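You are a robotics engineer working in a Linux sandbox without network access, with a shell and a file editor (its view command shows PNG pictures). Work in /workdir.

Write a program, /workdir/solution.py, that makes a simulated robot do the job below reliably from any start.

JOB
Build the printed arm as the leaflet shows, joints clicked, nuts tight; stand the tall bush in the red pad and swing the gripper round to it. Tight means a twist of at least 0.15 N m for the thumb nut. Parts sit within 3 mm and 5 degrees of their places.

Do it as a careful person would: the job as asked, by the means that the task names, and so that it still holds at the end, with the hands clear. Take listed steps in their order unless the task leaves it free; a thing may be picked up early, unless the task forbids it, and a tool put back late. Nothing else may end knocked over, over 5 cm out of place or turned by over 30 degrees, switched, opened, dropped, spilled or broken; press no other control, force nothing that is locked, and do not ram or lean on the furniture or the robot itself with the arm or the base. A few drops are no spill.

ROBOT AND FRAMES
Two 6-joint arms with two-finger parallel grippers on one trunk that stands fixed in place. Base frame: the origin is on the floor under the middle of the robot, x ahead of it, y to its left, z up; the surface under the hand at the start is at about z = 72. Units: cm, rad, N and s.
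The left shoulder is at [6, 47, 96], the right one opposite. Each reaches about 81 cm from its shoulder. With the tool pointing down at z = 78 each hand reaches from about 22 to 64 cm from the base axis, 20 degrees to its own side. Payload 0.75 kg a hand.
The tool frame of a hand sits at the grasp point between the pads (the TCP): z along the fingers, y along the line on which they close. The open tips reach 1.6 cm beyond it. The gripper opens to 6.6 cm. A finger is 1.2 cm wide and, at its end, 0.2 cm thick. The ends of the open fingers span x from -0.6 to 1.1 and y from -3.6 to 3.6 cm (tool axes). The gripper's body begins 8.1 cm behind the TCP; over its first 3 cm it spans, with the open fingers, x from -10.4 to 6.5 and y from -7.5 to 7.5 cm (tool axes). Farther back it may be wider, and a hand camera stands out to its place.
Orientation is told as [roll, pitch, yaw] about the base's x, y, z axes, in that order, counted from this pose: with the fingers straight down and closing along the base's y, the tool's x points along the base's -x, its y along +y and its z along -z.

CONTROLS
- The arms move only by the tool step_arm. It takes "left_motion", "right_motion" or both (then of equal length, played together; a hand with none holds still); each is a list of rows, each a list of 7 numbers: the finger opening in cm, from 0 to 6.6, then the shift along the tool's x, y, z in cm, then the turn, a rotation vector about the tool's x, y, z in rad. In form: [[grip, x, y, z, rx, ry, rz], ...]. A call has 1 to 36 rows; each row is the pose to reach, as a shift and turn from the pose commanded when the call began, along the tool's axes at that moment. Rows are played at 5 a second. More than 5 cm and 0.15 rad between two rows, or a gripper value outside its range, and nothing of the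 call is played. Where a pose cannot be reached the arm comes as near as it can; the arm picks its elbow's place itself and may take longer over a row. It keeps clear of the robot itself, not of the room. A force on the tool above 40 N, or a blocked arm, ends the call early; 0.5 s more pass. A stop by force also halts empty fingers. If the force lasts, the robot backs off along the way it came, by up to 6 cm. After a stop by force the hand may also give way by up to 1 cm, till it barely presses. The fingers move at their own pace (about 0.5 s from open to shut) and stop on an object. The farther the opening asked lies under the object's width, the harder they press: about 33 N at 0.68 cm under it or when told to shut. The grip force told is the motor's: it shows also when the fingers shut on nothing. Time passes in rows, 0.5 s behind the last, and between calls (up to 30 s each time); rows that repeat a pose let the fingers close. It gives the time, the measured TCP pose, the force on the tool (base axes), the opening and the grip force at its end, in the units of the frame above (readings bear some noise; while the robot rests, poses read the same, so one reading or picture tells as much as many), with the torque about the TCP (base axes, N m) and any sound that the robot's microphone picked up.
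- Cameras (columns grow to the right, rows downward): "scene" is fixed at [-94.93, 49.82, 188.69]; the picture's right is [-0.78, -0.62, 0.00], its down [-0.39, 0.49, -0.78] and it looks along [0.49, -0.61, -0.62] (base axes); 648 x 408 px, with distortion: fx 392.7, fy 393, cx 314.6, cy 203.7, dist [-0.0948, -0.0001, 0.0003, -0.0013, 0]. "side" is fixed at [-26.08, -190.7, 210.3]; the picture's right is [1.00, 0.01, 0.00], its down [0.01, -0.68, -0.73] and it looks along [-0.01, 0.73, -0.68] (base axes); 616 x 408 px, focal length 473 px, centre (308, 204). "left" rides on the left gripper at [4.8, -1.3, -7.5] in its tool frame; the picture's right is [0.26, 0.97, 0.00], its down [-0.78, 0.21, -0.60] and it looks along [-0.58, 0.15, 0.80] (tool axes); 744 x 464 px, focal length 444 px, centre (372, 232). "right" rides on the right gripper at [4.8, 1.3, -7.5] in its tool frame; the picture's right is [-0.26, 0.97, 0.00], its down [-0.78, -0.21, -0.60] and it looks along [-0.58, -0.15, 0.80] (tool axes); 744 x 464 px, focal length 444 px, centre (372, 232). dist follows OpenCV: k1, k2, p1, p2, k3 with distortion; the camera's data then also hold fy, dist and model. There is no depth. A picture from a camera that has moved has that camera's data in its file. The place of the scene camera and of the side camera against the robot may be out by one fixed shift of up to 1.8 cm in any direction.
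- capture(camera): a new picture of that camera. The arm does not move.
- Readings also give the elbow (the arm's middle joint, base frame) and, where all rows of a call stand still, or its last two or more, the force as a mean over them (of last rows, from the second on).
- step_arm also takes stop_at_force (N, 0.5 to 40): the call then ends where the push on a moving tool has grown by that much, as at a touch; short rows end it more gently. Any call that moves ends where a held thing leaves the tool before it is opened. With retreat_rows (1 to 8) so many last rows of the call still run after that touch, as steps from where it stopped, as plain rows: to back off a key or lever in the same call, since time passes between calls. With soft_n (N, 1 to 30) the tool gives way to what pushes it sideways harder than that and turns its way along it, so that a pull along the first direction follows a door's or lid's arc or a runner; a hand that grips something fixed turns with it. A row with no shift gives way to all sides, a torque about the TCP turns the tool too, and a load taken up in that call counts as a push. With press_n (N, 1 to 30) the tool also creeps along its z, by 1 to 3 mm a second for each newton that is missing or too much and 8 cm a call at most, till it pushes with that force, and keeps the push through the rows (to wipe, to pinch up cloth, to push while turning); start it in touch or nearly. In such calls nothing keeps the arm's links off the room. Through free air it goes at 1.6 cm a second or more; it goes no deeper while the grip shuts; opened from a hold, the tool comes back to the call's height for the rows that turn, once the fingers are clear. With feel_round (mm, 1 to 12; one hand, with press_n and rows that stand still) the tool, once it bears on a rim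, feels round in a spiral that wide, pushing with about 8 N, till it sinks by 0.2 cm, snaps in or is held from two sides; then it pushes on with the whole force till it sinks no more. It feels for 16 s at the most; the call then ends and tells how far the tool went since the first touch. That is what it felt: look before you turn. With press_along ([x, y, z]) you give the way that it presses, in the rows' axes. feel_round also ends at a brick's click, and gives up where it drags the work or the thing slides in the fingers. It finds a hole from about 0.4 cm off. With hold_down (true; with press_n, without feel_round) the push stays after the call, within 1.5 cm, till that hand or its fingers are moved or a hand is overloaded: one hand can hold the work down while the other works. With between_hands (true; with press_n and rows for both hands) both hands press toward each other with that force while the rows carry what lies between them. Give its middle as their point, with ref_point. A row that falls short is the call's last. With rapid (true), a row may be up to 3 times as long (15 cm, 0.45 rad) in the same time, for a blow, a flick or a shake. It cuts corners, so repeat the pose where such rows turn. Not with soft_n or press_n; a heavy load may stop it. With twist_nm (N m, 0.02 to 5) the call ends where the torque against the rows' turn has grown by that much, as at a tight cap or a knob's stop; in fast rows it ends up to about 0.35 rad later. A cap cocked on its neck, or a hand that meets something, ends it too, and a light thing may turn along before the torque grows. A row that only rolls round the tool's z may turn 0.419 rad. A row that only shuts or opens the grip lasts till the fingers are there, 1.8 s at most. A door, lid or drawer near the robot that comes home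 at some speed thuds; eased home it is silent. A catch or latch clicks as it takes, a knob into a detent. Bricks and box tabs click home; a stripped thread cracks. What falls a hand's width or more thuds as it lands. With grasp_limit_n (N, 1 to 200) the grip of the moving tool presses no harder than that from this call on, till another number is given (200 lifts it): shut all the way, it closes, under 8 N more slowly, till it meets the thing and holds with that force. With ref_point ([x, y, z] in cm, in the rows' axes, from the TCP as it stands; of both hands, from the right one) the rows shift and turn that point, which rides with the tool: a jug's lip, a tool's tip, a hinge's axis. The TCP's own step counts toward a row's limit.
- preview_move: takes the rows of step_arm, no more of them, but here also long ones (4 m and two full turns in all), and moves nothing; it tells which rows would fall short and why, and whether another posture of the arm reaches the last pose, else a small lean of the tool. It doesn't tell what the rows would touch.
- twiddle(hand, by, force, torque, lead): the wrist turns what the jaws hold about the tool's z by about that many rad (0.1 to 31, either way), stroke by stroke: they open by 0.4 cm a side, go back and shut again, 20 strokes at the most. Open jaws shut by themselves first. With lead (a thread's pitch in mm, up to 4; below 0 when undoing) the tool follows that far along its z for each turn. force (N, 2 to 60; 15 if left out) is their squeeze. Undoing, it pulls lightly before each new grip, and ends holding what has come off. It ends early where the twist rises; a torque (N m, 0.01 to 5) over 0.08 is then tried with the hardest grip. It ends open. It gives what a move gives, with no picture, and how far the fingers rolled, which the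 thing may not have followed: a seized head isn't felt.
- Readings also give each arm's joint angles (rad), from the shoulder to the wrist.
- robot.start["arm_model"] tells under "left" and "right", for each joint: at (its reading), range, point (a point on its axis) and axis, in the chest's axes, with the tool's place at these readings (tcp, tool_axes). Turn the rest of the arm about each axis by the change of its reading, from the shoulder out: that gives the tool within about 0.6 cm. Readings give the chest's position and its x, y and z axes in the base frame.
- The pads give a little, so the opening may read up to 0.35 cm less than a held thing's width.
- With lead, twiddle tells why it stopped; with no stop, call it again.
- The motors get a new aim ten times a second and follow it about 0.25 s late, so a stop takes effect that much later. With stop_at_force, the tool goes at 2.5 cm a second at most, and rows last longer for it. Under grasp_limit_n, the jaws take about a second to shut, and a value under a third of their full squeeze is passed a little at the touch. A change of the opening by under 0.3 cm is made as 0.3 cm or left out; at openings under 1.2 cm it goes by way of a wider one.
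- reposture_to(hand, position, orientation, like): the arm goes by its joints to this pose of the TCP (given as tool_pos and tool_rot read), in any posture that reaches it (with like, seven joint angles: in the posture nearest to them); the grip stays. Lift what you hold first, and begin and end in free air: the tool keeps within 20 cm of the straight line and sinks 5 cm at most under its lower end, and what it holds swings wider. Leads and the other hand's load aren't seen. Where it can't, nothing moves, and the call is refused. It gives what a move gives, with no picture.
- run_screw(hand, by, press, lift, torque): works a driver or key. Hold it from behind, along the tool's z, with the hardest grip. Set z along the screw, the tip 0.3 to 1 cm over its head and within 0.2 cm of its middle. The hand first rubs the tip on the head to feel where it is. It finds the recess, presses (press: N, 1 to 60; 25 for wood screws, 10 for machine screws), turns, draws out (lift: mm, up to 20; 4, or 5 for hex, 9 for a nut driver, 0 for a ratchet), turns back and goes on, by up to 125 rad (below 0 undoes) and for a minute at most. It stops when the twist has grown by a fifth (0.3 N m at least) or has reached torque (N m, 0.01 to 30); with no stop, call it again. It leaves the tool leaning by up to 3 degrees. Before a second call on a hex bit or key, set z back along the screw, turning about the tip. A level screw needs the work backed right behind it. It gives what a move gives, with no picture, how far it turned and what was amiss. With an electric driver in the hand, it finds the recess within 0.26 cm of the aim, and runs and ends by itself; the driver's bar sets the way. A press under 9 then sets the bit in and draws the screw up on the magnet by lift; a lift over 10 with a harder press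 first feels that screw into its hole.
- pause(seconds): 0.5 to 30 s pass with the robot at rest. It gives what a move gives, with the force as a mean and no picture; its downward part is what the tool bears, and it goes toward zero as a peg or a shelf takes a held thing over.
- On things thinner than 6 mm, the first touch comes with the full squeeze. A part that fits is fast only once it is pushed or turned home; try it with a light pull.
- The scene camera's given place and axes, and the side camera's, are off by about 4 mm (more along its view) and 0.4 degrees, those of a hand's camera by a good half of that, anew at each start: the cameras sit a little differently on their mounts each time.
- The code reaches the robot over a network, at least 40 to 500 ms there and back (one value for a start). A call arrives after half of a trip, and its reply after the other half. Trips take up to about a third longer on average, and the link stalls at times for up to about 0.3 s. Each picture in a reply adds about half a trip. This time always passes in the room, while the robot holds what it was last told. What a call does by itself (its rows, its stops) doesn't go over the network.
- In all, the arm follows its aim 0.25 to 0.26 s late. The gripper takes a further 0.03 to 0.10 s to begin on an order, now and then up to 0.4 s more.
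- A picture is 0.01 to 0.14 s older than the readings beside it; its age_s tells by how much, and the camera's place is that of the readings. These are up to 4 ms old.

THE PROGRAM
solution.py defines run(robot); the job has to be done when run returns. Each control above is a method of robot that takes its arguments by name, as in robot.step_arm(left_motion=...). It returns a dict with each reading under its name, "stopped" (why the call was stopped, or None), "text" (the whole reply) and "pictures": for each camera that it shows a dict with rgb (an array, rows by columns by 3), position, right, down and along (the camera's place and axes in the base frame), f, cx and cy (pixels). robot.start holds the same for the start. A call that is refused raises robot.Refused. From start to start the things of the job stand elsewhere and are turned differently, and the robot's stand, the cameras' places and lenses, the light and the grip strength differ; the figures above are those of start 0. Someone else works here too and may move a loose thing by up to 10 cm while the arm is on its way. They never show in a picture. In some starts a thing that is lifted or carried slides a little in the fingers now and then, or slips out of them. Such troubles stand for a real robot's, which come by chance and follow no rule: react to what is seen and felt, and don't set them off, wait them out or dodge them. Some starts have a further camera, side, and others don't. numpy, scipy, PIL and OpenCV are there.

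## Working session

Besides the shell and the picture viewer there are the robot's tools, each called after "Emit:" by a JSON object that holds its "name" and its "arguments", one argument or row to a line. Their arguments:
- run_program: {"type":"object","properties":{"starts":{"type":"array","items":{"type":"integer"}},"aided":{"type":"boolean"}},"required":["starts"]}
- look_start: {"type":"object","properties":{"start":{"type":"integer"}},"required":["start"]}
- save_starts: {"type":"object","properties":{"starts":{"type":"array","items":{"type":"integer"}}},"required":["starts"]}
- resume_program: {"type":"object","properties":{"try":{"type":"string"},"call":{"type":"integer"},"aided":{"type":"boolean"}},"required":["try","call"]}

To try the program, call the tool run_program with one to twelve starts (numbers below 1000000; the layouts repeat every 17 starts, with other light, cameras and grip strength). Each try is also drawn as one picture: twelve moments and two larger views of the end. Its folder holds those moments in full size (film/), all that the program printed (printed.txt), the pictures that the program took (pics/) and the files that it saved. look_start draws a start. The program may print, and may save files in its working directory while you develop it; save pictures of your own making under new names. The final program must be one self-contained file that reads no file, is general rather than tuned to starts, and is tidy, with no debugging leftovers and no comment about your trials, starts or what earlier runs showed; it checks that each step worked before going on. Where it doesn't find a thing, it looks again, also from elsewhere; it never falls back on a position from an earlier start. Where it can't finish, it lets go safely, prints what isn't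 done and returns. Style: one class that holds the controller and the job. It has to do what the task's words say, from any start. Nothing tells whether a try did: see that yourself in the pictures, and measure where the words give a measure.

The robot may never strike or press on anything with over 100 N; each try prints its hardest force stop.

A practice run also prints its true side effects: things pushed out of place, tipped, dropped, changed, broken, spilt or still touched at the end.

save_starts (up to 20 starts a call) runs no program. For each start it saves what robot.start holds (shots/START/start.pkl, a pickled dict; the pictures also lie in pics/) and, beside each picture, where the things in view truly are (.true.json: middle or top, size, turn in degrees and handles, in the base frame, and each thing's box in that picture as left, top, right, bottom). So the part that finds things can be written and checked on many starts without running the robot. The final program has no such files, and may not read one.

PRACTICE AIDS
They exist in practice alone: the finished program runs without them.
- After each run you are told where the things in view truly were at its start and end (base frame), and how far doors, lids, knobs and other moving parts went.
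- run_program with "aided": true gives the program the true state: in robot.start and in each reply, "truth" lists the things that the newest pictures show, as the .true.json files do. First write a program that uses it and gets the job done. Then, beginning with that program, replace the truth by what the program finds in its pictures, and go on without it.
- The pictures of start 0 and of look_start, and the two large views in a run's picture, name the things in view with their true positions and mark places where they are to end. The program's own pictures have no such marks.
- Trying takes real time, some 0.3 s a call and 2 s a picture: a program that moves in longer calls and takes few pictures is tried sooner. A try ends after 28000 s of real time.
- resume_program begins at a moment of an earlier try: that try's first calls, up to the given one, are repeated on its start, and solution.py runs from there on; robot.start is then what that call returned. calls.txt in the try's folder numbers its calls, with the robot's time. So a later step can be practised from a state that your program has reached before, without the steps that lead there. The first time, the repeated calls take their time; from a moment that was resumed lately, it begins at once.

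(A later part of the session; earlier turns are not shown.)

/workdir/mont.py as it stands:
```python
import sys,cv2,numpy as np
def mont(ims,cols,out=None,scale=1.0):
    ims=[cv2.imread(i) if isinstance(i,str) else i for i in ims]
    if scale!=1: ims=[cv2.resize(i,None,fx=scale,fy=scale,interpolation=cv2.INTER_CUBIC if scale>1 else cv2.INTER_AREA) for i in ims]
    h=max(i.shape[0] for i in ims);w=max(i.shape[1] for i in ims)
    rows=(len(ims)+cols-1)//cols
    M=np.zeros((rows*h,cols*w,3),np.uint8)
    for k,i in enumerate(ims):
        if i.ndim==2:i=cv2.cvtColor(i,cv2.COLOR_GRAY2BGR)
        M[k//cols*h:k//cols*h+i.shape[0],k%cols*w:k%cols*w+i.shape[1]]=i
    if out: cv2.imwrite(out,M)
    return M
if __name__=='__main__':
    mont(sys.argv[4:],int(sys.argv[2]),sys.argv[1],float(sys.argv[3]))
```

View /workdir/runs/027_start12/film.png

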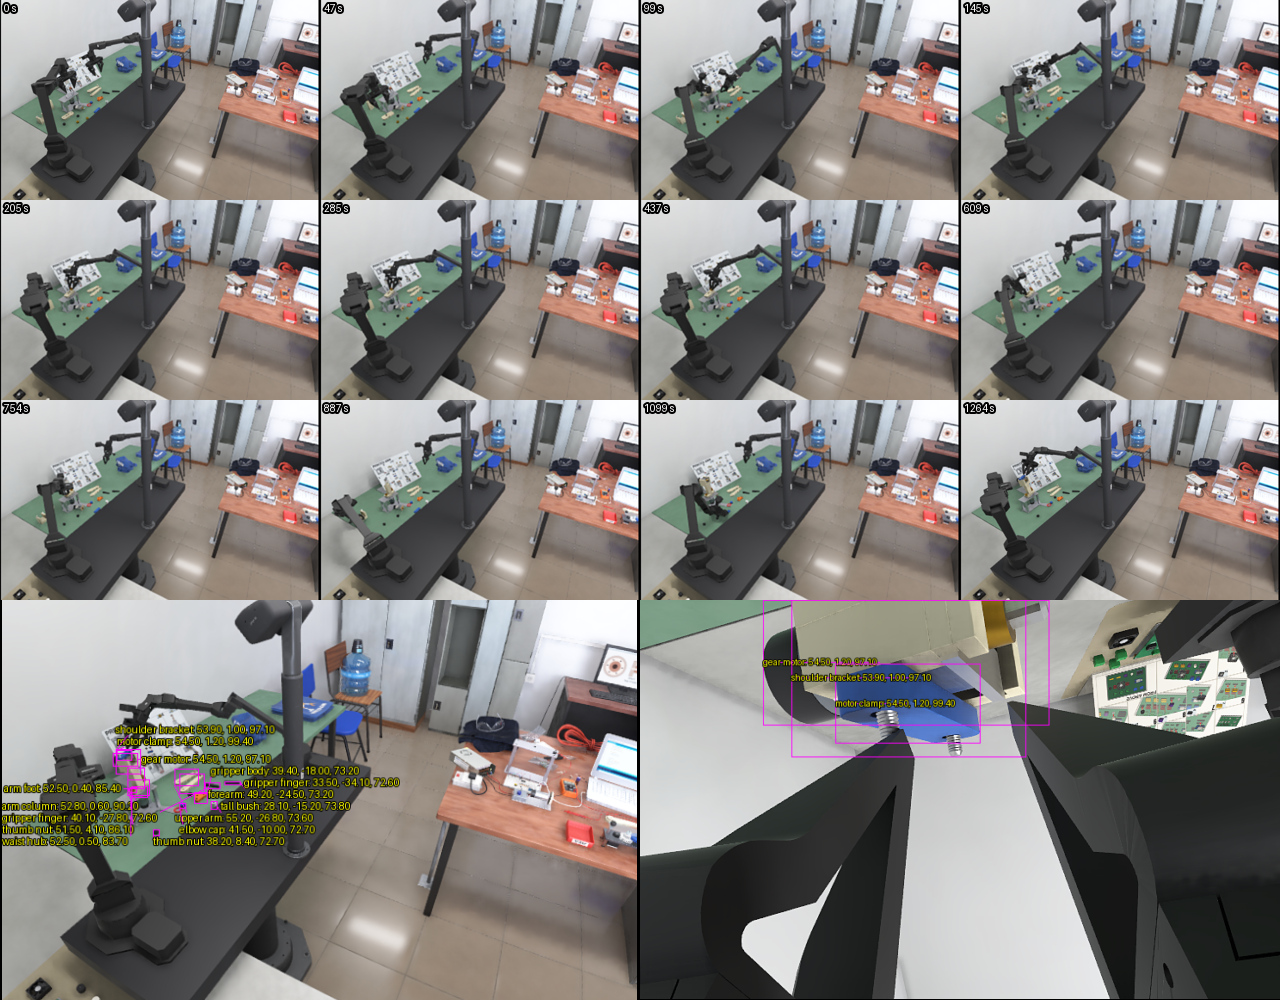

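```bash
cd /workdir; awk '$1>=803 && $1<=846' runs/027_start0/log.txt | grep "adv " | cut -c1-120; echo; awk '$1>=725' runs/027_start12/log.txt | cut -c1-190 | grep -v "adv " | head -40; tail -5 runs/027_start12/log.txt | cut -c1-200
```

```text
808 1607      adv 26.5 [-2.06 -0.5   0.  ] rest [ -1. -10.  -4.   2.  -5.   0.]
809 1609      adv 25.3 [-1.32  0.41  0.  ] rest [  0. -14.   8.  -5. -10.   1.]
810 1610      adv 23.0 [-0.11  1.16  0.  ] rest [  1. -15.  12.  -7. -12.   0.]
811 1612      adv 21.5 [ 0.28  1.2  -0.  ] rest [  3. -14.  14.  -9. -14.  11.]
812 1614      adv 20.8 [-0.71  0.8   0.  ] rest [  3. -10.  11.  -7.  -7.  11.]
813 1615      adv 13.9 [-0.5   0.03  0.  ] rest [ -1. -20.  20.   3. -21.  -0.]
815 1615      adv 13.6 [-0.29  0.18  0.  ] rest [ -1. -20.  20.   3. -21.  -0.]
816 1619      adv 10.1 [-1.93  1.29  0.  ] rest [ -0. -20.  11.   0. -17.   2.]
817 1620      adv 8.6 [-3.32  2.12  0.  ] rest [ -0. -20.   9.  -1.  -1.   6.]
818 1622      adv 8.7 [-2.56  1.55  0.  ] rest [ -3. -17.   9.   9.   5.  -2.]
819 1624      adv 6.4 [-0.3   0.41  0.  ] rest [ -0. -15.  11.  -2.  -3.   1.]
820 1625      adv 6.3 [-0.78  0.68  0.  ] rest [-1. -9.  2.  3.  7. -9.]
821 1626      adv 6.3 [-0.8  0.8  0. ] rest [ -1.  -8.   4.   4.   6. -13.]
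822 1627      adv 6.5 [-0.47  0.48  0.  ] rest [ -0.  -7.   9.   1.   0. -14.]
823 1628      adv 6.5 [-0.57  0.48  0.  ] rest [ -0.  -7.  16.  -1.  -7. -14.]
829 1638      adv 11.3 [ 0.64 -2.8   0.  ] rest [ -3. -22.  -2.  -1. -10.   1.]
831 1638      adv 16.0 [ 0.81 -4.29  0.  ] rest [ -3. -22.  -2.  -1. -10.   1.]
832 1643      adv 20.2 [-0.01 -0.46  0.  ] rest [ -3. -16.   4.  -0. -14.  -1.]
833 1644      adv 21.2 [-0.02  0.61 -0.  ] rest [ -2. -11.   2.   2.  -6.  -2.]
834 1646      adv 17.4 [ 0.73  0.99 -0.  ] rest [ -0. -16.  11.  -3. -15.   8.]
835 1647      adv 17.3 [-0.57  1.03  0.  ] rest [  1. -13.  11.  -7.  -8.   4.]

725 1141   released [-0.3 -0.4  0.3 -1.3 -0.5  0.3] sd [0.3 0.1 0.2 0.5 0.3 0.2] hub -0.2 [53.4, 0.8, 99.4] y-74.0 t2
725 1141 CHECKPOINT released clamp
725 1141 CHECKPOINT step 7 real 914
725 1141   plan black nut 1 to bracket 2.9 left w2.1 t48 r0   
738 1160   picked  open 2.07 inhand [-0.   0.1  1.6  0.6 -0.1  0. ]
738 1160 CHECKPOINT picked black nut 1
751 1183   above [-0.2 -0.5 14.9  1.4 -0.4 -0.4] sd [0.2 0.3 0.2 0.5 0.4 1.2] hub -0.2 [54.1, -1.7, 102.0] y-116.0 t1
757 1192   lowered [-0.6 -0.6  6.3 -0.2  0.1  0.1] 
758 1193   bear 2 [-0.5 -1.4  6.2 -0.6  0.1  0.3] F [ 1. -1.  2.]
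759 1195   bear 5 [-0.6 -1.2  6.2 -0.6  0.1  0.1] F [ 5. -6. 11.]
761 1195   looked [-0.3  0.1  6.   0.4 -0.7  0.1] sd [0.2 0.3 0.2 0.5 0.5 1.3] hub -0.2 [54.1, -1.7, 101.2] y-116.0 t0
763 1199    ! step_arm heard: pop ['heard']
768 1203   above [ 1.6  1.3 13.8 -0.3 -0.1  0.3] sd [0.5 0.7 0.6 0.5 0.5 1.3] hub -0.2 [54.2, -1.5, 102.0] y-116.0 t1
777 1216   lowered [-0.2  1.4  5.6 -1.1  0.2  0.3] 
778 1218   bear 2 [-1.1  3.1  5.4 -0.4 -0.5 -0.6] F [-13.  11.  -0.]
779 1219   bear 5 [-1.4  1.9  4.4 -0.5 -0.5 -0.7] F [-1.  1.  9.]
780 1220   bear 5 [-1.7  1.5  4.2 -0.7 -0.5 -0.8] F [ 5. -6. 12.]
782 1220   looked [-1.5  2.   3.6 -1.2 -0.6 -0.7] sd [0.6 0.9 0.8 0.6 0.5 1.4] hub -0.2 [53.9, -1.7, 101.0] y-117.0 t2
787 1230   released [-2.5  1.   3.5 -1.8 -0.8 -1. ] sd [0.8 1.1 1.3 1.3 1.3 1.8] hub -0.3 [52.8, -1.4, 100.3] y-84.0 t83
787 1230 CHECKPOINT released black nut 1
787 1230   strokes right 54 [91.13 -4.87] [ 0.   0.   3.5 -0.   0.   0. ] 
803 1261    ! step_arm heard: thud, thud ['heard']
803 1261   back [-5.   2.2 -2.7] firm 0 [ 0.  -0.   3.5  0.   0.  -0. ] [54.8, 1.0, 99.4] y-75.0 t7
805 1264    ! step_arm stopped in row 4 (right hand): the force on the tool passed its limit at 40 N (the readings are from after the stop); the commanded pose is now the measured one ['stop
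805 1264 Traceback (most recent call last):
  File "solution.py", line 1977, in run
    if b.done not in eval(cfg.get('skip','()')): b.mount(STEPS[b.done])
                                                 ~~~~~~~^^^^^^^^^^^^^^^
  File "solution.py", line 1870, in mount
    if "nut" in step.kind and not self.tighten(task):
                                  ~~~~~~~~~~~~^^^^^^
  File "solution.py", line 1657, in tighten
    self.travel(hand, shift(z=2.5) @ poses()[0], NUT_OPENING)
    ~~~~~~~~~~~^^^^^^^^^^^^^^^^^^^^^^^^^^^^^^^^^^^^^^^^^^^^^^
  File "solution.py", line 1202, in travel
    raise Setback(f"the {hand} arm was stopped on its way")
<run_path>.Setback: the right arm was stopped on its way
    ~~~~~~~~~~~^^^^^^^^^^^^^^^^^^^^^^^^^^^^^^^^^^^^^^^^^^^^^^
  File "solution.py", line 1202, in travel
    raise Setback(f"the {hand} arm was stopped on its way")
<run_path>.Setback: the right arm was stopped on its way
```

```bash
cd /workdir; awk '$1>=784' runs/027_start7/log.txt | grep -v "adv " | sed 's/sd \[[^]]*\] //; s/  */ /g' | cut -c1-150 | head -50
```

```text
784 1438 released [ 0.2 0. 0.4 1.4 -1.2 0.7] hub 0.2 [58.5, 0.7, 99.4] y-74.0 t2
784 1438 CHECKPOINT released clamp
784 1438 CHECKPOINT step 7 real 1147
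784 1438 plan black nut 1 to bracket 3.5 left w2.1 t55 r0 
797 1460 picked open 2.06 inhand [-0.2 -0.4 1.8 -0.4 0.1 -0. ]
797 1460 CHECKPOINT picked black nut 1
808 1482 above [ 0.9 1.7 15.1 1.5 0.1 -0. ] hub 0.5 [59.1, -1.7, 102.0] y-117.0 t1
814 1492 lowered [-0.9 -2.1 8.8 0.4 -0.1 -0. ] 
815 1494 bear 2 [-1. -1.9 8.8 -0.3 0.6 -0.2] F [ 13. -14. 9.]
816 1496 bear 5 [-0.7 -1.4 8.9 -0.6 0.6 -0.2] F [ 4. -4. 8.]
818 1496 looked [-0.7 -0.1 8.7 -0.7 0.3 -0.3] hub 0.3 [59.2, -1.9, 101.4] y-117.0 t1
826 1506 above [ 0.9 0.4 15.2 0.6 -0.5 0.4] hub 0.3 [59.3, -1.7, 102.0] y-116.0 t1
832 1516 lowered [ 0.1 -1.6 8.9 0.4 0.1 0.1] 
833 1518 bear 2 [ 0.2 -0.5 9.1 -0.4 0.4 -0.4] F [ 14. -16. 8.]
834 1520 bear 5 [ 0.4 0. 9. -0.5 0.5 -0.2] F [0. 2. 6.]
836 1520 looked [ 0.6 0.6 8.3 -0.7 0.2 -0.4] hub 0.2 [59.1, -1.7, 101.2] y-117.0 t0
844 1531 above [-0.3 0.8 14.9 0.4 -0.2 0.1] hub 0.2 [59.2, -1.8, 102.0] y-115.0 t1
850 1541 lowered [ 0.5 -1. 8.9 0.3 -0.1 -0.1] 
851 1542 bear 2 [ 0.4 -0.1 8.8 -0.6 0.2 -0.5] F [ 16. -16. 9.]
852 1544 bear 5 [-0.2 1.6 6.6 -0.5 -0.1 -0.6] F [-2. 3. 6.]
853 1546 bear 5 [-0.3 1.7 6.6 -0.5 -0.1 -0.6] F [-9. 9. 5.]
855 1546 looked [ 0. 2.5 6.3 -0.5 -0.8 -0.3] hub 0.2 [59.1, -1.7, 101.2] y-116.0 t0
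864 1558 above [ 1.6 0.9 13.3 0.7 -0.1 0.3] hub 0.2 [59.3, -1.6, 101.9] y-114.0 t1
870 1568 lowered [-0.7 -0.1 8.9 -0.1 -0.1 -0.2] 
871 1570 bear 2 [-0.4 -0. 9. -1.3 -0.3 -0.3] F [ 16. -15. 9.]
872 1572 bear 5 [-0.3 1.3 6.6 -0.9 -0.5 -0.4] F [-0. 1. 7.]
873 1573 bear 5 [-0.3 1.3 6.6 -0.9 -0.5 -0.4] F [-4. 3. 8.]
875 1573 looked [ 0.2 2.6 6.3 -0.6 -1. -0.1] hub 0.1 [59.1, -1.7, 101.2] y-115.0 t0
882 1582 above [ 1.6 -0.5 16.5 0.4 -0.4 0. ] hub 0.2 [59.4, -1.7, 102.2] y-114.0 t1
888 1592 lowered [-0. -0.7 9.1 0.2 -0.2 0.2] 
889 1594 bear 2 [ 0.4 0.6 9.1 -1.1 -0.6 -0.1] F [ 4. -3. 1.]
890 1596 bear 5 [ 0.3 1.7 6.9 -0.8 -0.9 -0.2] F [ 11. -12. 12.]
891 1597 bear 5 [ 0.3 1.7 6.8 -0.9 -0.9 -0.2] F [ 10. -10. 12.]
893 1597 looked [ 0.3 3.1 6.3 -0.6 -1.1 0.2] hub 0.1 [59.1, -1.7, 101.2] y-114.0 t0
902 1610 above [ 0.7 -0.9 15.3 0.6 0.2 -0.2] hub 0.2 [59.4, -1.8, 102.0] y-114.0 t1
908 1620 lowered [-0.9 0.1 9.2 0.4 -0. 0.1] 
909 1622 bear 2 [-0.7 0.8 9.1 -0.5 -0.1 -0.1] F [ 15. -16. 8.]
910 1624 bear 5 [ 0.2 1.7 6.4 -0.4 -0.4 -0. ] F [-4. 5. 5.]
911 1625 bear 5 [ 0.2 1.8 6.5 -0.7 -0.4 0. ] F [-1. 0. 8.]
913 1625 looked [-0.7 3.3 6.1 0. -1.4 -0.5] hub 0.5 [59.1, -1.7, 101.2] y-113.0 t0
915 1630 Traceback (most recent call last):
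 File "solution.py", line 1977, in run
 if b.done not in eval(cfg.get('skip','()')): b.mount(STEPS[b.done])
 ~~~~~~~^^^^^^^^^^^^^^^
 File "solution.py", line 1860, in mount
 raise RuntimeError(f"the {step.kind} doesn't go on")
RuntimeError: the black nut doesn't go on
```

```bash
cd /workdir; grep -E "^(79[0-9]|80[0-9]|81[0-9]|85[45]) " runs/027_start7/fits.txt | cut -c1-260; python mont.py v/a.png 2 0.55 runs/027_start7/ov/0797.jpg runs/027_start7/ov/0807.jpg runs/027_start7/ov/0854.jpg runs/027_start7/ov/0855.jpg
```

```text
797 left black nut 1 0.60 n69 sc5.3 su1.0; stand 0.63 n113 sc2.7 su0.8; black nut 2 0.51 n84 sc2.7 su0.9
800 left black nut 1 0.58 n69 sc1.6 su0.6; bracket 0.20 n17 sc10.1 su0.7
802 right bracket 0.42 n170 sc5.1 su1.8; black nut 1 0.40 n65 sc4.6 su0.8; stand 0.57 n178 sc1.3 su0.6; motor 0.57 n173 sc0.4 su1.3; column 0.53 n84 sc0.3 su0.9; foot 0.41 n180 sc0.3 su0.3; clamp 0.41 n126 sc0.5 su0.7; brass nut 1 0.47 n90 sc0.3 su0.8
807 left bracket 0.34 n30 sc8.1 su0.4; black nut 1 0.59 n69 sc0.6 su0.2; clamp 0.55 n123 sc8.3 su1.9
808 right bracket 0.41 n142 sc1.0 su0.6; black nut 1 0.31 n63 sc0.8 su2.4; stand 0.56 n178 sc0.6 su0.2; motor 0.57 n140 sc0.4 su0.9; column 0.51 n84 sc0.3 su0.4; foot 0.37 n180 sc0.3 su0.3; clamp 0.39 n99 sc0.4 su0.6; brass nut 1 0.47 n90 sc0.2 su0.3
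817 left bracket 0.36 n23 sc7.3 su1.1; black nut 1 0.59 n69 sc2.5 su0.3; clamp 0.44 n135 sc6.8 su1.5
818 right bracket 0.41 n122 sc1.2 su0.8; black nut 1 0.28 n64 sc1.0 su2.4; stand 0.55 n178 sc0.6 su0.3; motor 0.57 n123 sc0.4 su1.0; column 0.48 n84 sc0.2 su0.8; foot 0.38 n180 sc0.3 su0.3; clamp 0.45 n88 sc0.3 su1.2; brass nut 1 0.46 n90 sc0.2 su0.1
854 left bracket 0.41 n28 sc7.0 su1.3; black nut 1 0.60 n70 sc2.5 su0.5; motor 0.59 n25 sc6.7 su0.4; clamp 0.47 n166 sc7.1 su1.7
855 right bracket 0.42 n123 sc1.4 su1.0; black nut 1 0.27 n64 sc0.9 su3.2; stand 0.57 n180 sc0.6 su0.2; motor 0.59 n122 sc0.4 su1.0; column 0.53 n84 sc0.2 su0.4; foot 0.39 n182 sc0.3 su0.5; clamp 0.43 n88 sc0.3 su1.1; brass nut 1 0.46 n90 sc0.2 su0.2
```

View /workdir/v/a.png

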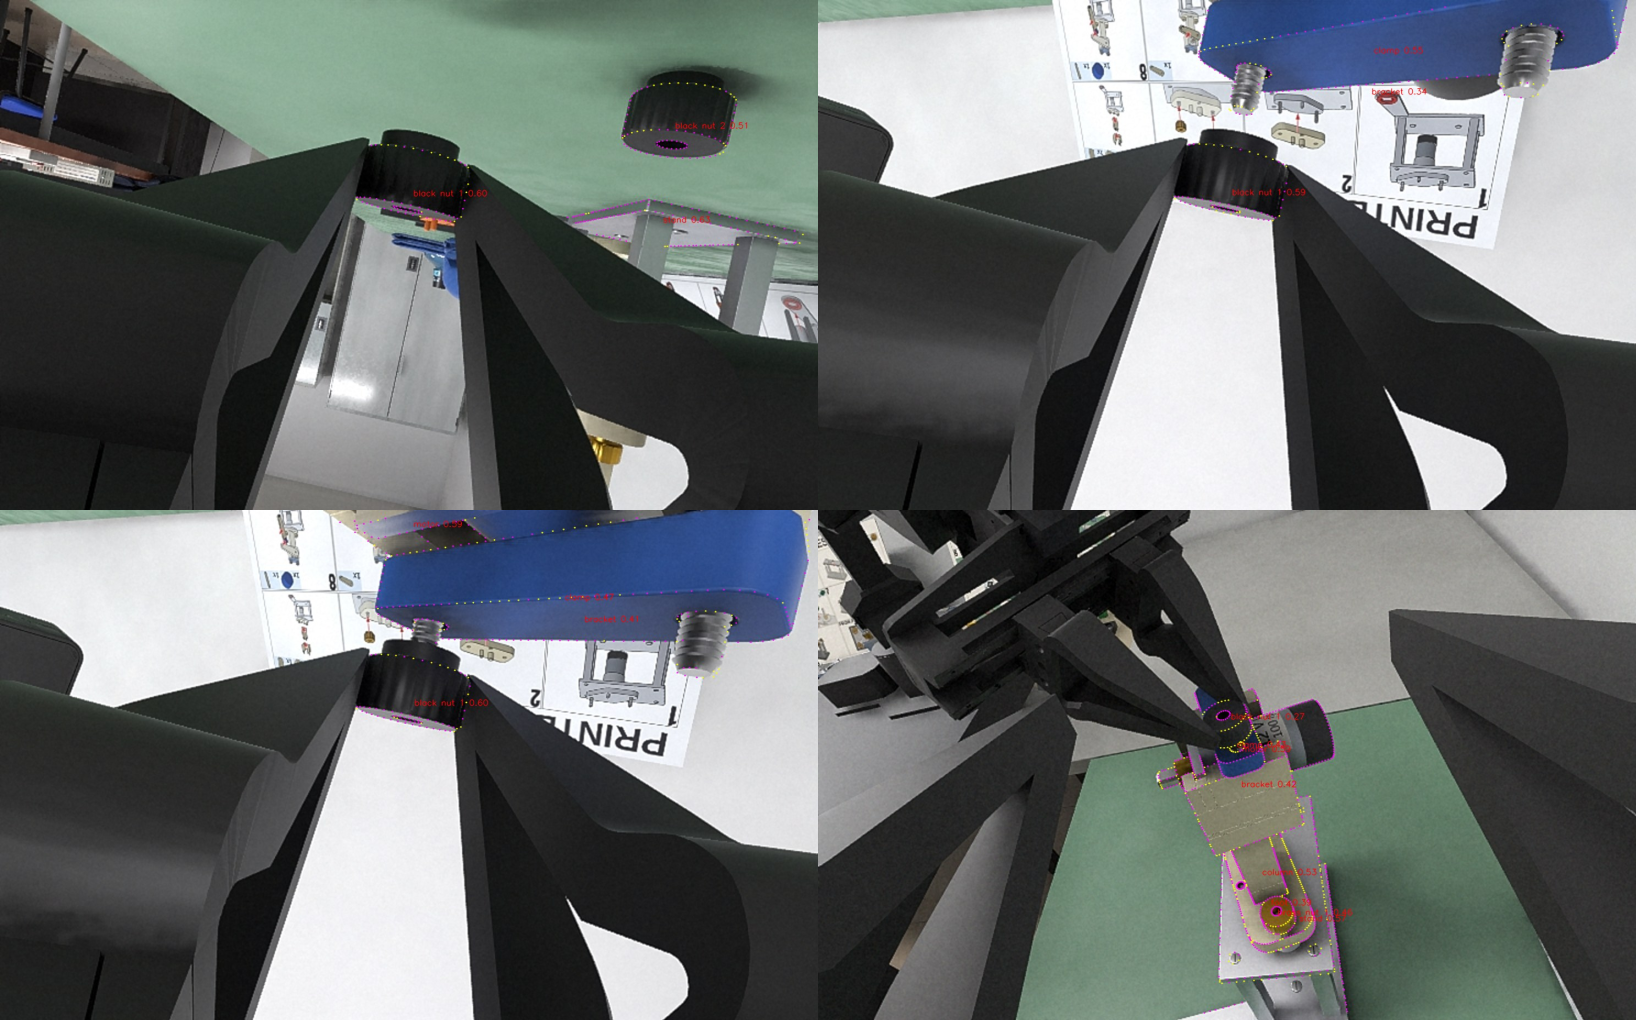

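```bash
cd /workdir; awk '$1>=65' runs/027_start1/log.txt | grep -v "adv " | sed 's/sd \[[^]]*\] //; s/  */ /g' | cut -c1-150 | head -42; echo ...; tail -22 runs/027_start1/log.txt | grep -v "^ \|adv" | cut -c1-200
```

```text
65 112 released [-0.2 -0.7 0.1 -0.2 0.1 0.6] hub -0.3 [52.4, 0.5, 85.4] y-75.0 t0
65 112 CHECKPOINT released foot
65 112 CHECKPOINT step 1 real 109
65 112 plan brass nut 2 to foot 3.1 left w2.1 t42 r0 
78 131 picked open 2.09 inhand [-0.1 -0.1 1.2 -0.1 -0.1 0.1]
78 131 CHECKPOINT picked brass nut 2
91 152 above [ 0.3 -0.3 17.3 1.1 -1. -0.5] hub 0.2 [53.5, -3.1, 87.8] y-87.0 t1
95 158 lowered [-0.2 -0.3 6.4 1.8 -0.6 -0.2] 
96 160 bear 2 [-0.4 -1. 6.2 0.2 0.1 0.2] F [ 8. -6. 9.]
97 161 bear 5 [-0.3 -1.2 5.9 -0.4 0.2 0.1] F [-4. 3. 12.]
99 161 looked [ 0.2 0.1 5.9 0.6 -0.3 -0. ] hub 0.6 [53.5, -3.1, 86.7] y-87.0 t0
104 168 released [-0.2 -0.3 5.9 0.8 -0. 0.9] hub 0.5 [53.5, -3.1, 86.7] y-87.0 t0
104 168 CHECKPOINT released brass nut 2
104 168 strokes right 46 [96.7 12.7] [-0. 0. 5.9 0. -0. 0. ] 
117 195 ! step_arm stopped in row 12 (right hand): the held thing left the tool; the commanded pose is now the measured one ['stopped in row 12 (right
118 196 end [0.04] slid 25.0 [ 0. -0.1 5.6 -0.3 0.7 -0.1] 
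120 200 ! step_arm right hand out of reach, approached as far as the arm can: row 12 (row 12: the arm can't take that pose from this posture; short by
120 200 back [ -4.8 102.6 89.8] firm 0 [ 0. -0.1 5.4 -0.3 0.7 -0.1] [53.4, -3.1, 86.7] y-140.0 t0
121 203 ! step_arm right hand out of reach, approached as far as the arm can: row 10 (row 10: joint 2 at its end (1 is at the shoulder); short by 0.5 
122 204 ! step_arm right hand out of reach, approached as far as the arm can: row 1 (row 1: joint 2 at its end (1 is at the shoulder); short by 0.8 cm
126 218 ! step_arm right hand out of reach, approached as far as the arm can: row 15 (row 15: the arm is stretched; short by 0.4 cm and 0.017 rad) []
127 219 ! step_arm right hand out of reach, approached as far as the arm can: row 1 (row 1: the arm is stretched; short by 0.7 cm and 0.017 rad) []
129 232 ! step_arm right hand out of reach, approached as far as the arm can: row 26 (row 26: the arm is stretched; short by 0.5 cm and 0.017 rad) []
144 322 ! step_arm right hand out of reach, approached as far as the arm can: row 5 (row 5: joint 4 at its end (1 is at the shoulder); short by 2.1 cm
144 322 back [ -76.8 -108.3 89.9] firm 0 [ 0. -0.1 5.4 -0.3 0.7 -0.1] [53.4, -3.1, 86.7] y-140.0 t0
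145 328 ! step_arm right hand out of reach, approached as far as the arm can: row 22 (row 22: joint 5 at its end (1 is at the shoulder); short by 0.9 
146 328 ! step_arm right hand out of reach, approached as far as the arm can: row 1 (row 1: joint 5 at its end (1 is at the shoulder); short by 0.6 cm
147 330 ! step_arm right hand out of reach, approached as far as the arm can: row 7 (row 7: joint 4 at its end (1 is at the shoulder); short by 0.5 cm
151 350 ! step_arm right hand out of reach, approached as far as the arm can: row 25 (row 25: joint 5 at its end (1 is at the shoulder); short by 0.8 
152 351 ! step_arm right hand out of reach, approached as far as the arm can: row 1 (row 1: joint 5 at its end (1 is at the shoulder); short by 0.7 cm
154 362 ! step_arm right hand out of reach, approached as far as the arm can: row 21 (row 21: joint 5, 6 at its end (1 is at the shoulder); short by 0
155 363 ! step_arm right hand out of reach, approached as far as the arm can: row 1 (row 1: joint 5, 6 at its end (1 is at the shoulder); short by 0.4
156 365 ! step_arm right hand out of reach, approached as far as the arm can: row 6 (row 6: joint 6 at its end (1 is at the shoulder); short by 0.6 cm
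157 366 ! step_arm right hand out of reach, approached as far as the arm can: row 3 (row 3: joint 6 at its end (1 is at the shoulder); short by 0.9 cm
158 370 ! step_arm right hand out of reach, approached as far as the arm can: row 15 (row 15: joint 5 at its end (1 is at the shoulder); short by 0.7 
159 371 ! step_arm right hand out of reach, approached as far as the arm can: row 2 (row 2: joint 5 at its end (1 is at the shoulder); short by 0.5 cm
160 372 ! step_arm right hand out of reach, approached as far as the arm can: row 3 (row 3: joint 5 at its end (1 is at the shoulder); short by 0.3 cm
163 383 ! step_arm right hand out of reach, approached as far as the arm can: row 3 (row 3: joint 6 at its end (1 is at the shoulder); short by 1.0 cm
163 383 back [-131. -83.8 386.7] firm 0 [-0.1 -0.3 5.6 -0.3 0.7 -0.1] [53.4, -3.1, 86.7] y-140.0 t0
164 384 ! step_arm right hand out of reach, approached as far as the arm can: row 2 (row 2: joint 6 at its end (1 is at the shoulder); short by 1.2 cm
165 385 ! step_arm right hand out of reach, approached as far as the arm can: row 1 (row 1: joint 6 at its end (1 is at the shoulder); short by 0.9 cm
166 388 ! step_arm right hand out of reach, approached as far as the arm can: row 11 (row 11: the arm can't take that pose from this posture; short by
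...
345 821    ! step_arm right hand out of reach, approached as far as the arm can: row 2 (row 2: joint 1, 4 at its end (1 is at the shoulder); short by 0.7 cm and 0.052 rad) ['stops so far']
345 821   back [-635.6 -450.6  796.3] firm 0 [-0.1 -0.5  5.  -0.7  0.9 -0.4] [53.4, -3.1, 86.6] y-154.0 t0
346 822    ! step_arm right hand out of reach, approached as far as the arm can: row 2 (row 2: joint 1, 4 at its end (1 is at the shoulder); short by 1.2 cm and 0.035 rad) ['stops so far']
347 823    ! step_arm right hand out of reach, approached as far as the arm can: row 1 (row 1: joint 1, 4 at its end (1 is at the shoulder); short by 0.9 cm and 0.017 rad) ['stops so far']
348 824    ! step_arm right hand out of reach, approached as far as the arm can: row 5 (row 5: joint 1, 4 at its end (1 is at the shoulder); short by 1.6 cm and 0.035 rad) ['stops so far']
349 826    ! step_arm right hand out of reach, approached as far as the arm can: row 2 (row 2: joint 1, 4 at its end (1 is at the shoulder); short by 1.6 cm and 0.035 rad) ['stops so far']
350 826    ! step_arm right hand out of reach, approached as far as the arm can: row 1 (row 1: joint 1, 4 at its end (1 is at the shoulder); short by 1.3 cm and 0.035 rad) ['stops so far']
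351 828    ! step_arm right hand out of reach, approached as far as the arm can: row 3 (row 3: joint 1, 4 at its end (1 is at the shoulder); short by 2.8 cm and 0.14 rad) | stopped in row 4 (right han
351 828 Traceback (most recent call last):
<run_path>.Setback: the right arm was stopped on its way
```

```bash
cd /workdir; awk '$1>=104 && $1<=120' runs/027_start1/log.txt | cut -c1-260; ls runs/027_start1/ov | awk '$1+0>=100 && $1+0<=125' | tr '\n' ' '; grep -E "^(10[4-9]|11[0-9]) " runs/027_start1/fits.txt | cut -c1-200; sed -n 112,122p runs/027_start1/calls.txt | cut -c1-200; grep -E '^\[(11[4-9]|120),' runs/027_start1/leads.txt | python -c "
import sys,json,numpy as np
np.set_printoptions(linewidth=200,suppress=True,precision=3)
for l in sys.stdin:
    r=json.loads(l); print(r[:5],np.array(r[5]),np.array(r[7]))"
```

```text
104 168   released [-0.2 -0.3  5.9  0.8 -0.   0.9] sd [0.2 0.2 0.2 0.5 0.5 1.6] hub 0.5 [53.5, -3.1, 86.7] y-87.0 t0
104 168 CHECKPOINT released brass nut 2
104 168   strokes right 46 [96.7 12.7] [-0.   0.   5.9  0.  -0.   0. ] 
107 179      adv 22.3 [0.96 0.52 0.  ] rest [  0.  -7. -12.  -1.  -2.   3.]
108 181      adv 20.2 [-1.   -0.32  0.  ] rest [  1. -11.  -3.   1.  -2.  -4.]
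109 182      adv 18.3 [-1.23 -1.39  0.  ] rest [  1. -15.   6.  -2.  -3.   1.]
110 184      adv 15.7 [-0.73 -0.35  0.  ] rest [ -0. -14.   8.   4.  -3.  -6.]
111 185      adv 13.1 [ 0.31 -0.67  0.  ] rest [ -1. -15.  10.   1.  -6.  -3.]
112 186      adv 8.6 [-0.21  0.59  0.  ] rest [  1. -19.  13.   1. -10.  -4.]
113 188      adv 6.4 [-1.4  0.4  0. ] rest [  3. -17.  10.  -0.  -6.  -7.]
114 189      adv 3.6 [ 0.28 -1.66  0.  ] rest [ -0. -17.  12.   0.  -5.  -7.]
115 190      adv 0.4 [ 0.   -1.41  0.  ] rest [ -2. -17.  12.   3.  -2.  -4.]
117 195    ! step_arm stopped in row 12 (right hand): the held thing left the tool; the commanded pose is now the measured one ['stopped in row 12 (right hand)']
118 196   end [0.04] slid 25.0 [ 0.  -0.1  5.6 -0.3  0.7 -0.1] 
120 200    ! step_arm right hand out of reach, approached as far as the arm can: row 12 (row 12: the arm can't take that pose from this posture; short by 1.3 cm and 0.07 rad) []
120 200   back [ -4.8 102.6  89.8] firm 0 [ 0.  -0.1  5.4 -0.3  0.7 -0.1] [53.4, -3.1, 86.7] y-140.0 t0
0103.jpg 0104.jpg 0107.jpg 104 right foot 0.54 n301 sc0.6 su1.0; brass nut 2 0.55 n92 sc0.9 su0.6; stand 0.65 n224 sc0.4 su0.7; upper arm 0.85 n107 sc0.4 su0.4; hub 0.56 n45 sc0.2 su1.2; motor 0.42 n227 sc0.3 su0.4; column 0.59
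107 right foot 0.65 n185 sc10.3 su0.5; brass nut 2 0.57 n80 sc2.3 su2.0; stand 0.57 n36 sc0.8 su1.6; hub 0.27 n28 sc0.6 su0.6; column 0.66 n244 sc1.1 su0.7; bracket 0.58 n253 sc0.6 su0.9; black nut 1 
112 186.3 s step_arm
113 187.6 s step_arm
114 188.7 s step_arm
115 189.9 s step_arm
116 191.2 s step_arm
117 194.8 s step_arm
118 196.1 s step_arm
119 196.3 s capture
120 199.9 s step_arm
121 202.6 s step_arm
122 203.5 s step_arm
[114, 'right', False, 0, 2] [ 0.509  0.994  0.733  0.857  1.225 -1.353] [ 0.002 -0.005  0.005  0.002 -0.007 -0.009]
[115, 'right', False, 0, 3] [ 0.508  0.999  0.733  0.856  1.222 -1.358] [-0.005 -0.005  0.005  0.004 -0.004 -0.006]
[116, 'right', False, 0, 2] [ 0.508  1.001  0.73   0.857  1.224 -1.357] [-0.004 -0.007  0.008  0.003 -0.007 -0.007]
[117, 'right', True, 0, 19] [ 0.736  0.687  1.356  0.877  0.058 -0.678] [0. 0. 0. 0. 0. 0.]
[118, 'right', True, 0, 3] [ 0.737  0.687  1.362  0.797  0.056 -0.595] [-0.003 -0.018  0.006 -0.035 -0.001  0.032]
[120, 'right', False, 0, 26] [ 0.836  0.819  1.07   1.216 -0.028 -0.804] [-0.331  0.385 -0.747 -0.407  1.377 -0.398]
```

```bash
cd /workdir; for s in "0 270 315" "12 235 280" "12 410 452" "7 465 508"; do set -- $s; echo == $1; awk -v a=$2 -v b=$3 '$1>=a && $1<=b' runs/027_start$1/log.txt | grep "end \|back\|looked" | sed 's/sd \[[^]]*\] //; s/  */ /g' | awk '{ if ($3=="end") printf "%s", $0; else print " |", $0}' | sed -E 's/slid ([-0-9.]+) \[[^]]*\]/slid \1/; s/\| [0-9]+ [0-9]+ back \[[^]]*\]//' | cut -c1-170; done
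```

```text
== 0
276 578 end [-0.09 -0.09 -0.1 -0.11 -0.05] slid 0.8   firm 0 [ 0.2 0.5 0.7 -0.4 -1.3 -0.7] [53.5, -3.1, 86.1] y-129.0 t0
285 594 end [-0.09 -0.1 -0.18 -0.24 -0.11] slid 1.6   firm 0 [ 0.2 0.5 0.5 -0.4 -1.3 -0.8] [53.5, -3.1, 86.1] y141.0 t0
294 610 end [-0.07 -0.1 -0.18 -0.16 -0.09] slid 0.2   firm 0 [ 0.2 0.5 0.3 -0.4 -1.4 -0.8] [53.5, -3.1, 86.1] y51.0 t0
303 627 end [ 0.14 0.02 0.02 -0.04 0.16] slid 2.7   firm 1 [ 0.2 0.5 0. -0.4 -1.4 -0.9] [53.3, -3.1, 86.1] y27.0 t0
312 644 end [-0.05 0.07 0.05 -0. 0.09] slid 1.6  | 315 648 looked [ 0.2 0.5 -0.4 -0.3 -1.3 -0.9] hub -2.1 [53.3, -3.1, 86.1] y23.0 t0
== 12
237 397 end [-0.11 -0.12 -0.15 -0.2 ] slid 0.5   firm 0 [-0.1 -0.2 0.6 -0.7 1. -0. ] [53.5, -3.1, 86.1] y55.0 t0
245 408 end [-0.02 -0.2 -0.19 -0.24] slid 1.1   firm 0 [-0.1 -0.2 0.4 -0.8 1.1 -0. ] [53.5, -3.1, 86.1] y-18.0 t0
253 420 end [-0.22 -0.12 -0.18 -0.17] slid -0.2   firm 0 [-0.1 -0.2 0.2 -0.8 1.1 -0. ] [53.5, -3.1, 86.1] y-90.0 t0
261 431 end [-0.08 0.02 0.01 -0.03] slid 2.1   firm 0 [-0.1 -0.2 0. -0.8 1.1 -0. ] [53.2, -3.1, 86.1] y-127.0 t0
269 442 end [-0. 0.1 -0.18 0.07] slid -1.2   firm 1 [-0.1 -0.3 0. -0.8 1.1 0.1] [53.3, -3.1, 86.1] y-129.0 t0
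277 454 end [ 0.15 0.06 -0.07 0. ] slid 0.4  | 280 456 looked [ 0. -0.2 -0.3 -0.8 1.1 0.1] hub -4.4 [53.2, -3.2, 86.1] y-131.0 t0
== 12
  firm 0 [0.2 0.2 0.8 1. 1.2 0.1] [51.5, 4.1, 86.2] y145.0 t0
419 712 end [-0.07 -0.04 -0.19 -0.21 -0.06 -0.06] slid -0.7   firm 0 [0.2 0.2 0.4 1.1 1.2 0.2] [51.5, 4.1, 86.1] y38.0 t0
429 728 end [ 0.05 -0.11 -0.09 -0.14 -0.13 -0.14] slid -2.1   firm 0 [0.1 0.3 0.1 1.1 1.2 0.2] [51.5, 4.1, 86.1] y-74.0 t0
439 744 end [-0.19 0.08 -0.04 0.15 0.04 0.26] slid -2.2   firm 1 [0.1 0.3 0. 1.2 1.2 0.2] [51.5, 4.1, 86.1] y-135.0 t0
449 760 end [ 0.17 -0.05 0.08 0.01 0.03 0.22] slid -1.8  | 452 764 looked [ 0.2 0.3 -0.1 1.2 1.1 0.3] hub -0.7 [51.5, 4.1, 86.1] y-136.0 t0
== 7
469 903 end [-0.15 -0.09 -0.21 -0.14 0.11] slid -0.7   firm 0 [ 0.1 0.2 0.5 1.1 0.8 -0.6] [56.5, 4.1, 86.1] y-1.0 t0
478 919 end [ 0. -0.11 -0.21 -0.18 -0.02] slid -0.4   firm 0 [ 0.1 0.2 0.2 1.1 0.8 -0.6] [56.5, 4.1, 86.1] y-95.0 t0
487 934 end [-0.14 -0.19 0.04 -0.01 0.18] slid -2.2   firm 0 [ 0.1 0.2 0. 1.1 0.8 -0.7] [56.5, 4.1, 86.1] y-153.0 t0
496 950 end [ 0.03 0.12 -0.12 0.05 0.16] slid -2.0   firm 1 [ 0.1 0.2 -0. 1.2 0.8 -0.7] [56.6, 4.1, 86.1] y-155.0 t0
505 965 end [ 0.03 0.15 -0.14 0.06 0.16] slid -2.7  | 508 969 looked [ 0.2 0.2 -0.1 1.2 0.7 -0.8] hub -1.3 [56.6, 4.1, 86.1] y-157.0 t0
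```

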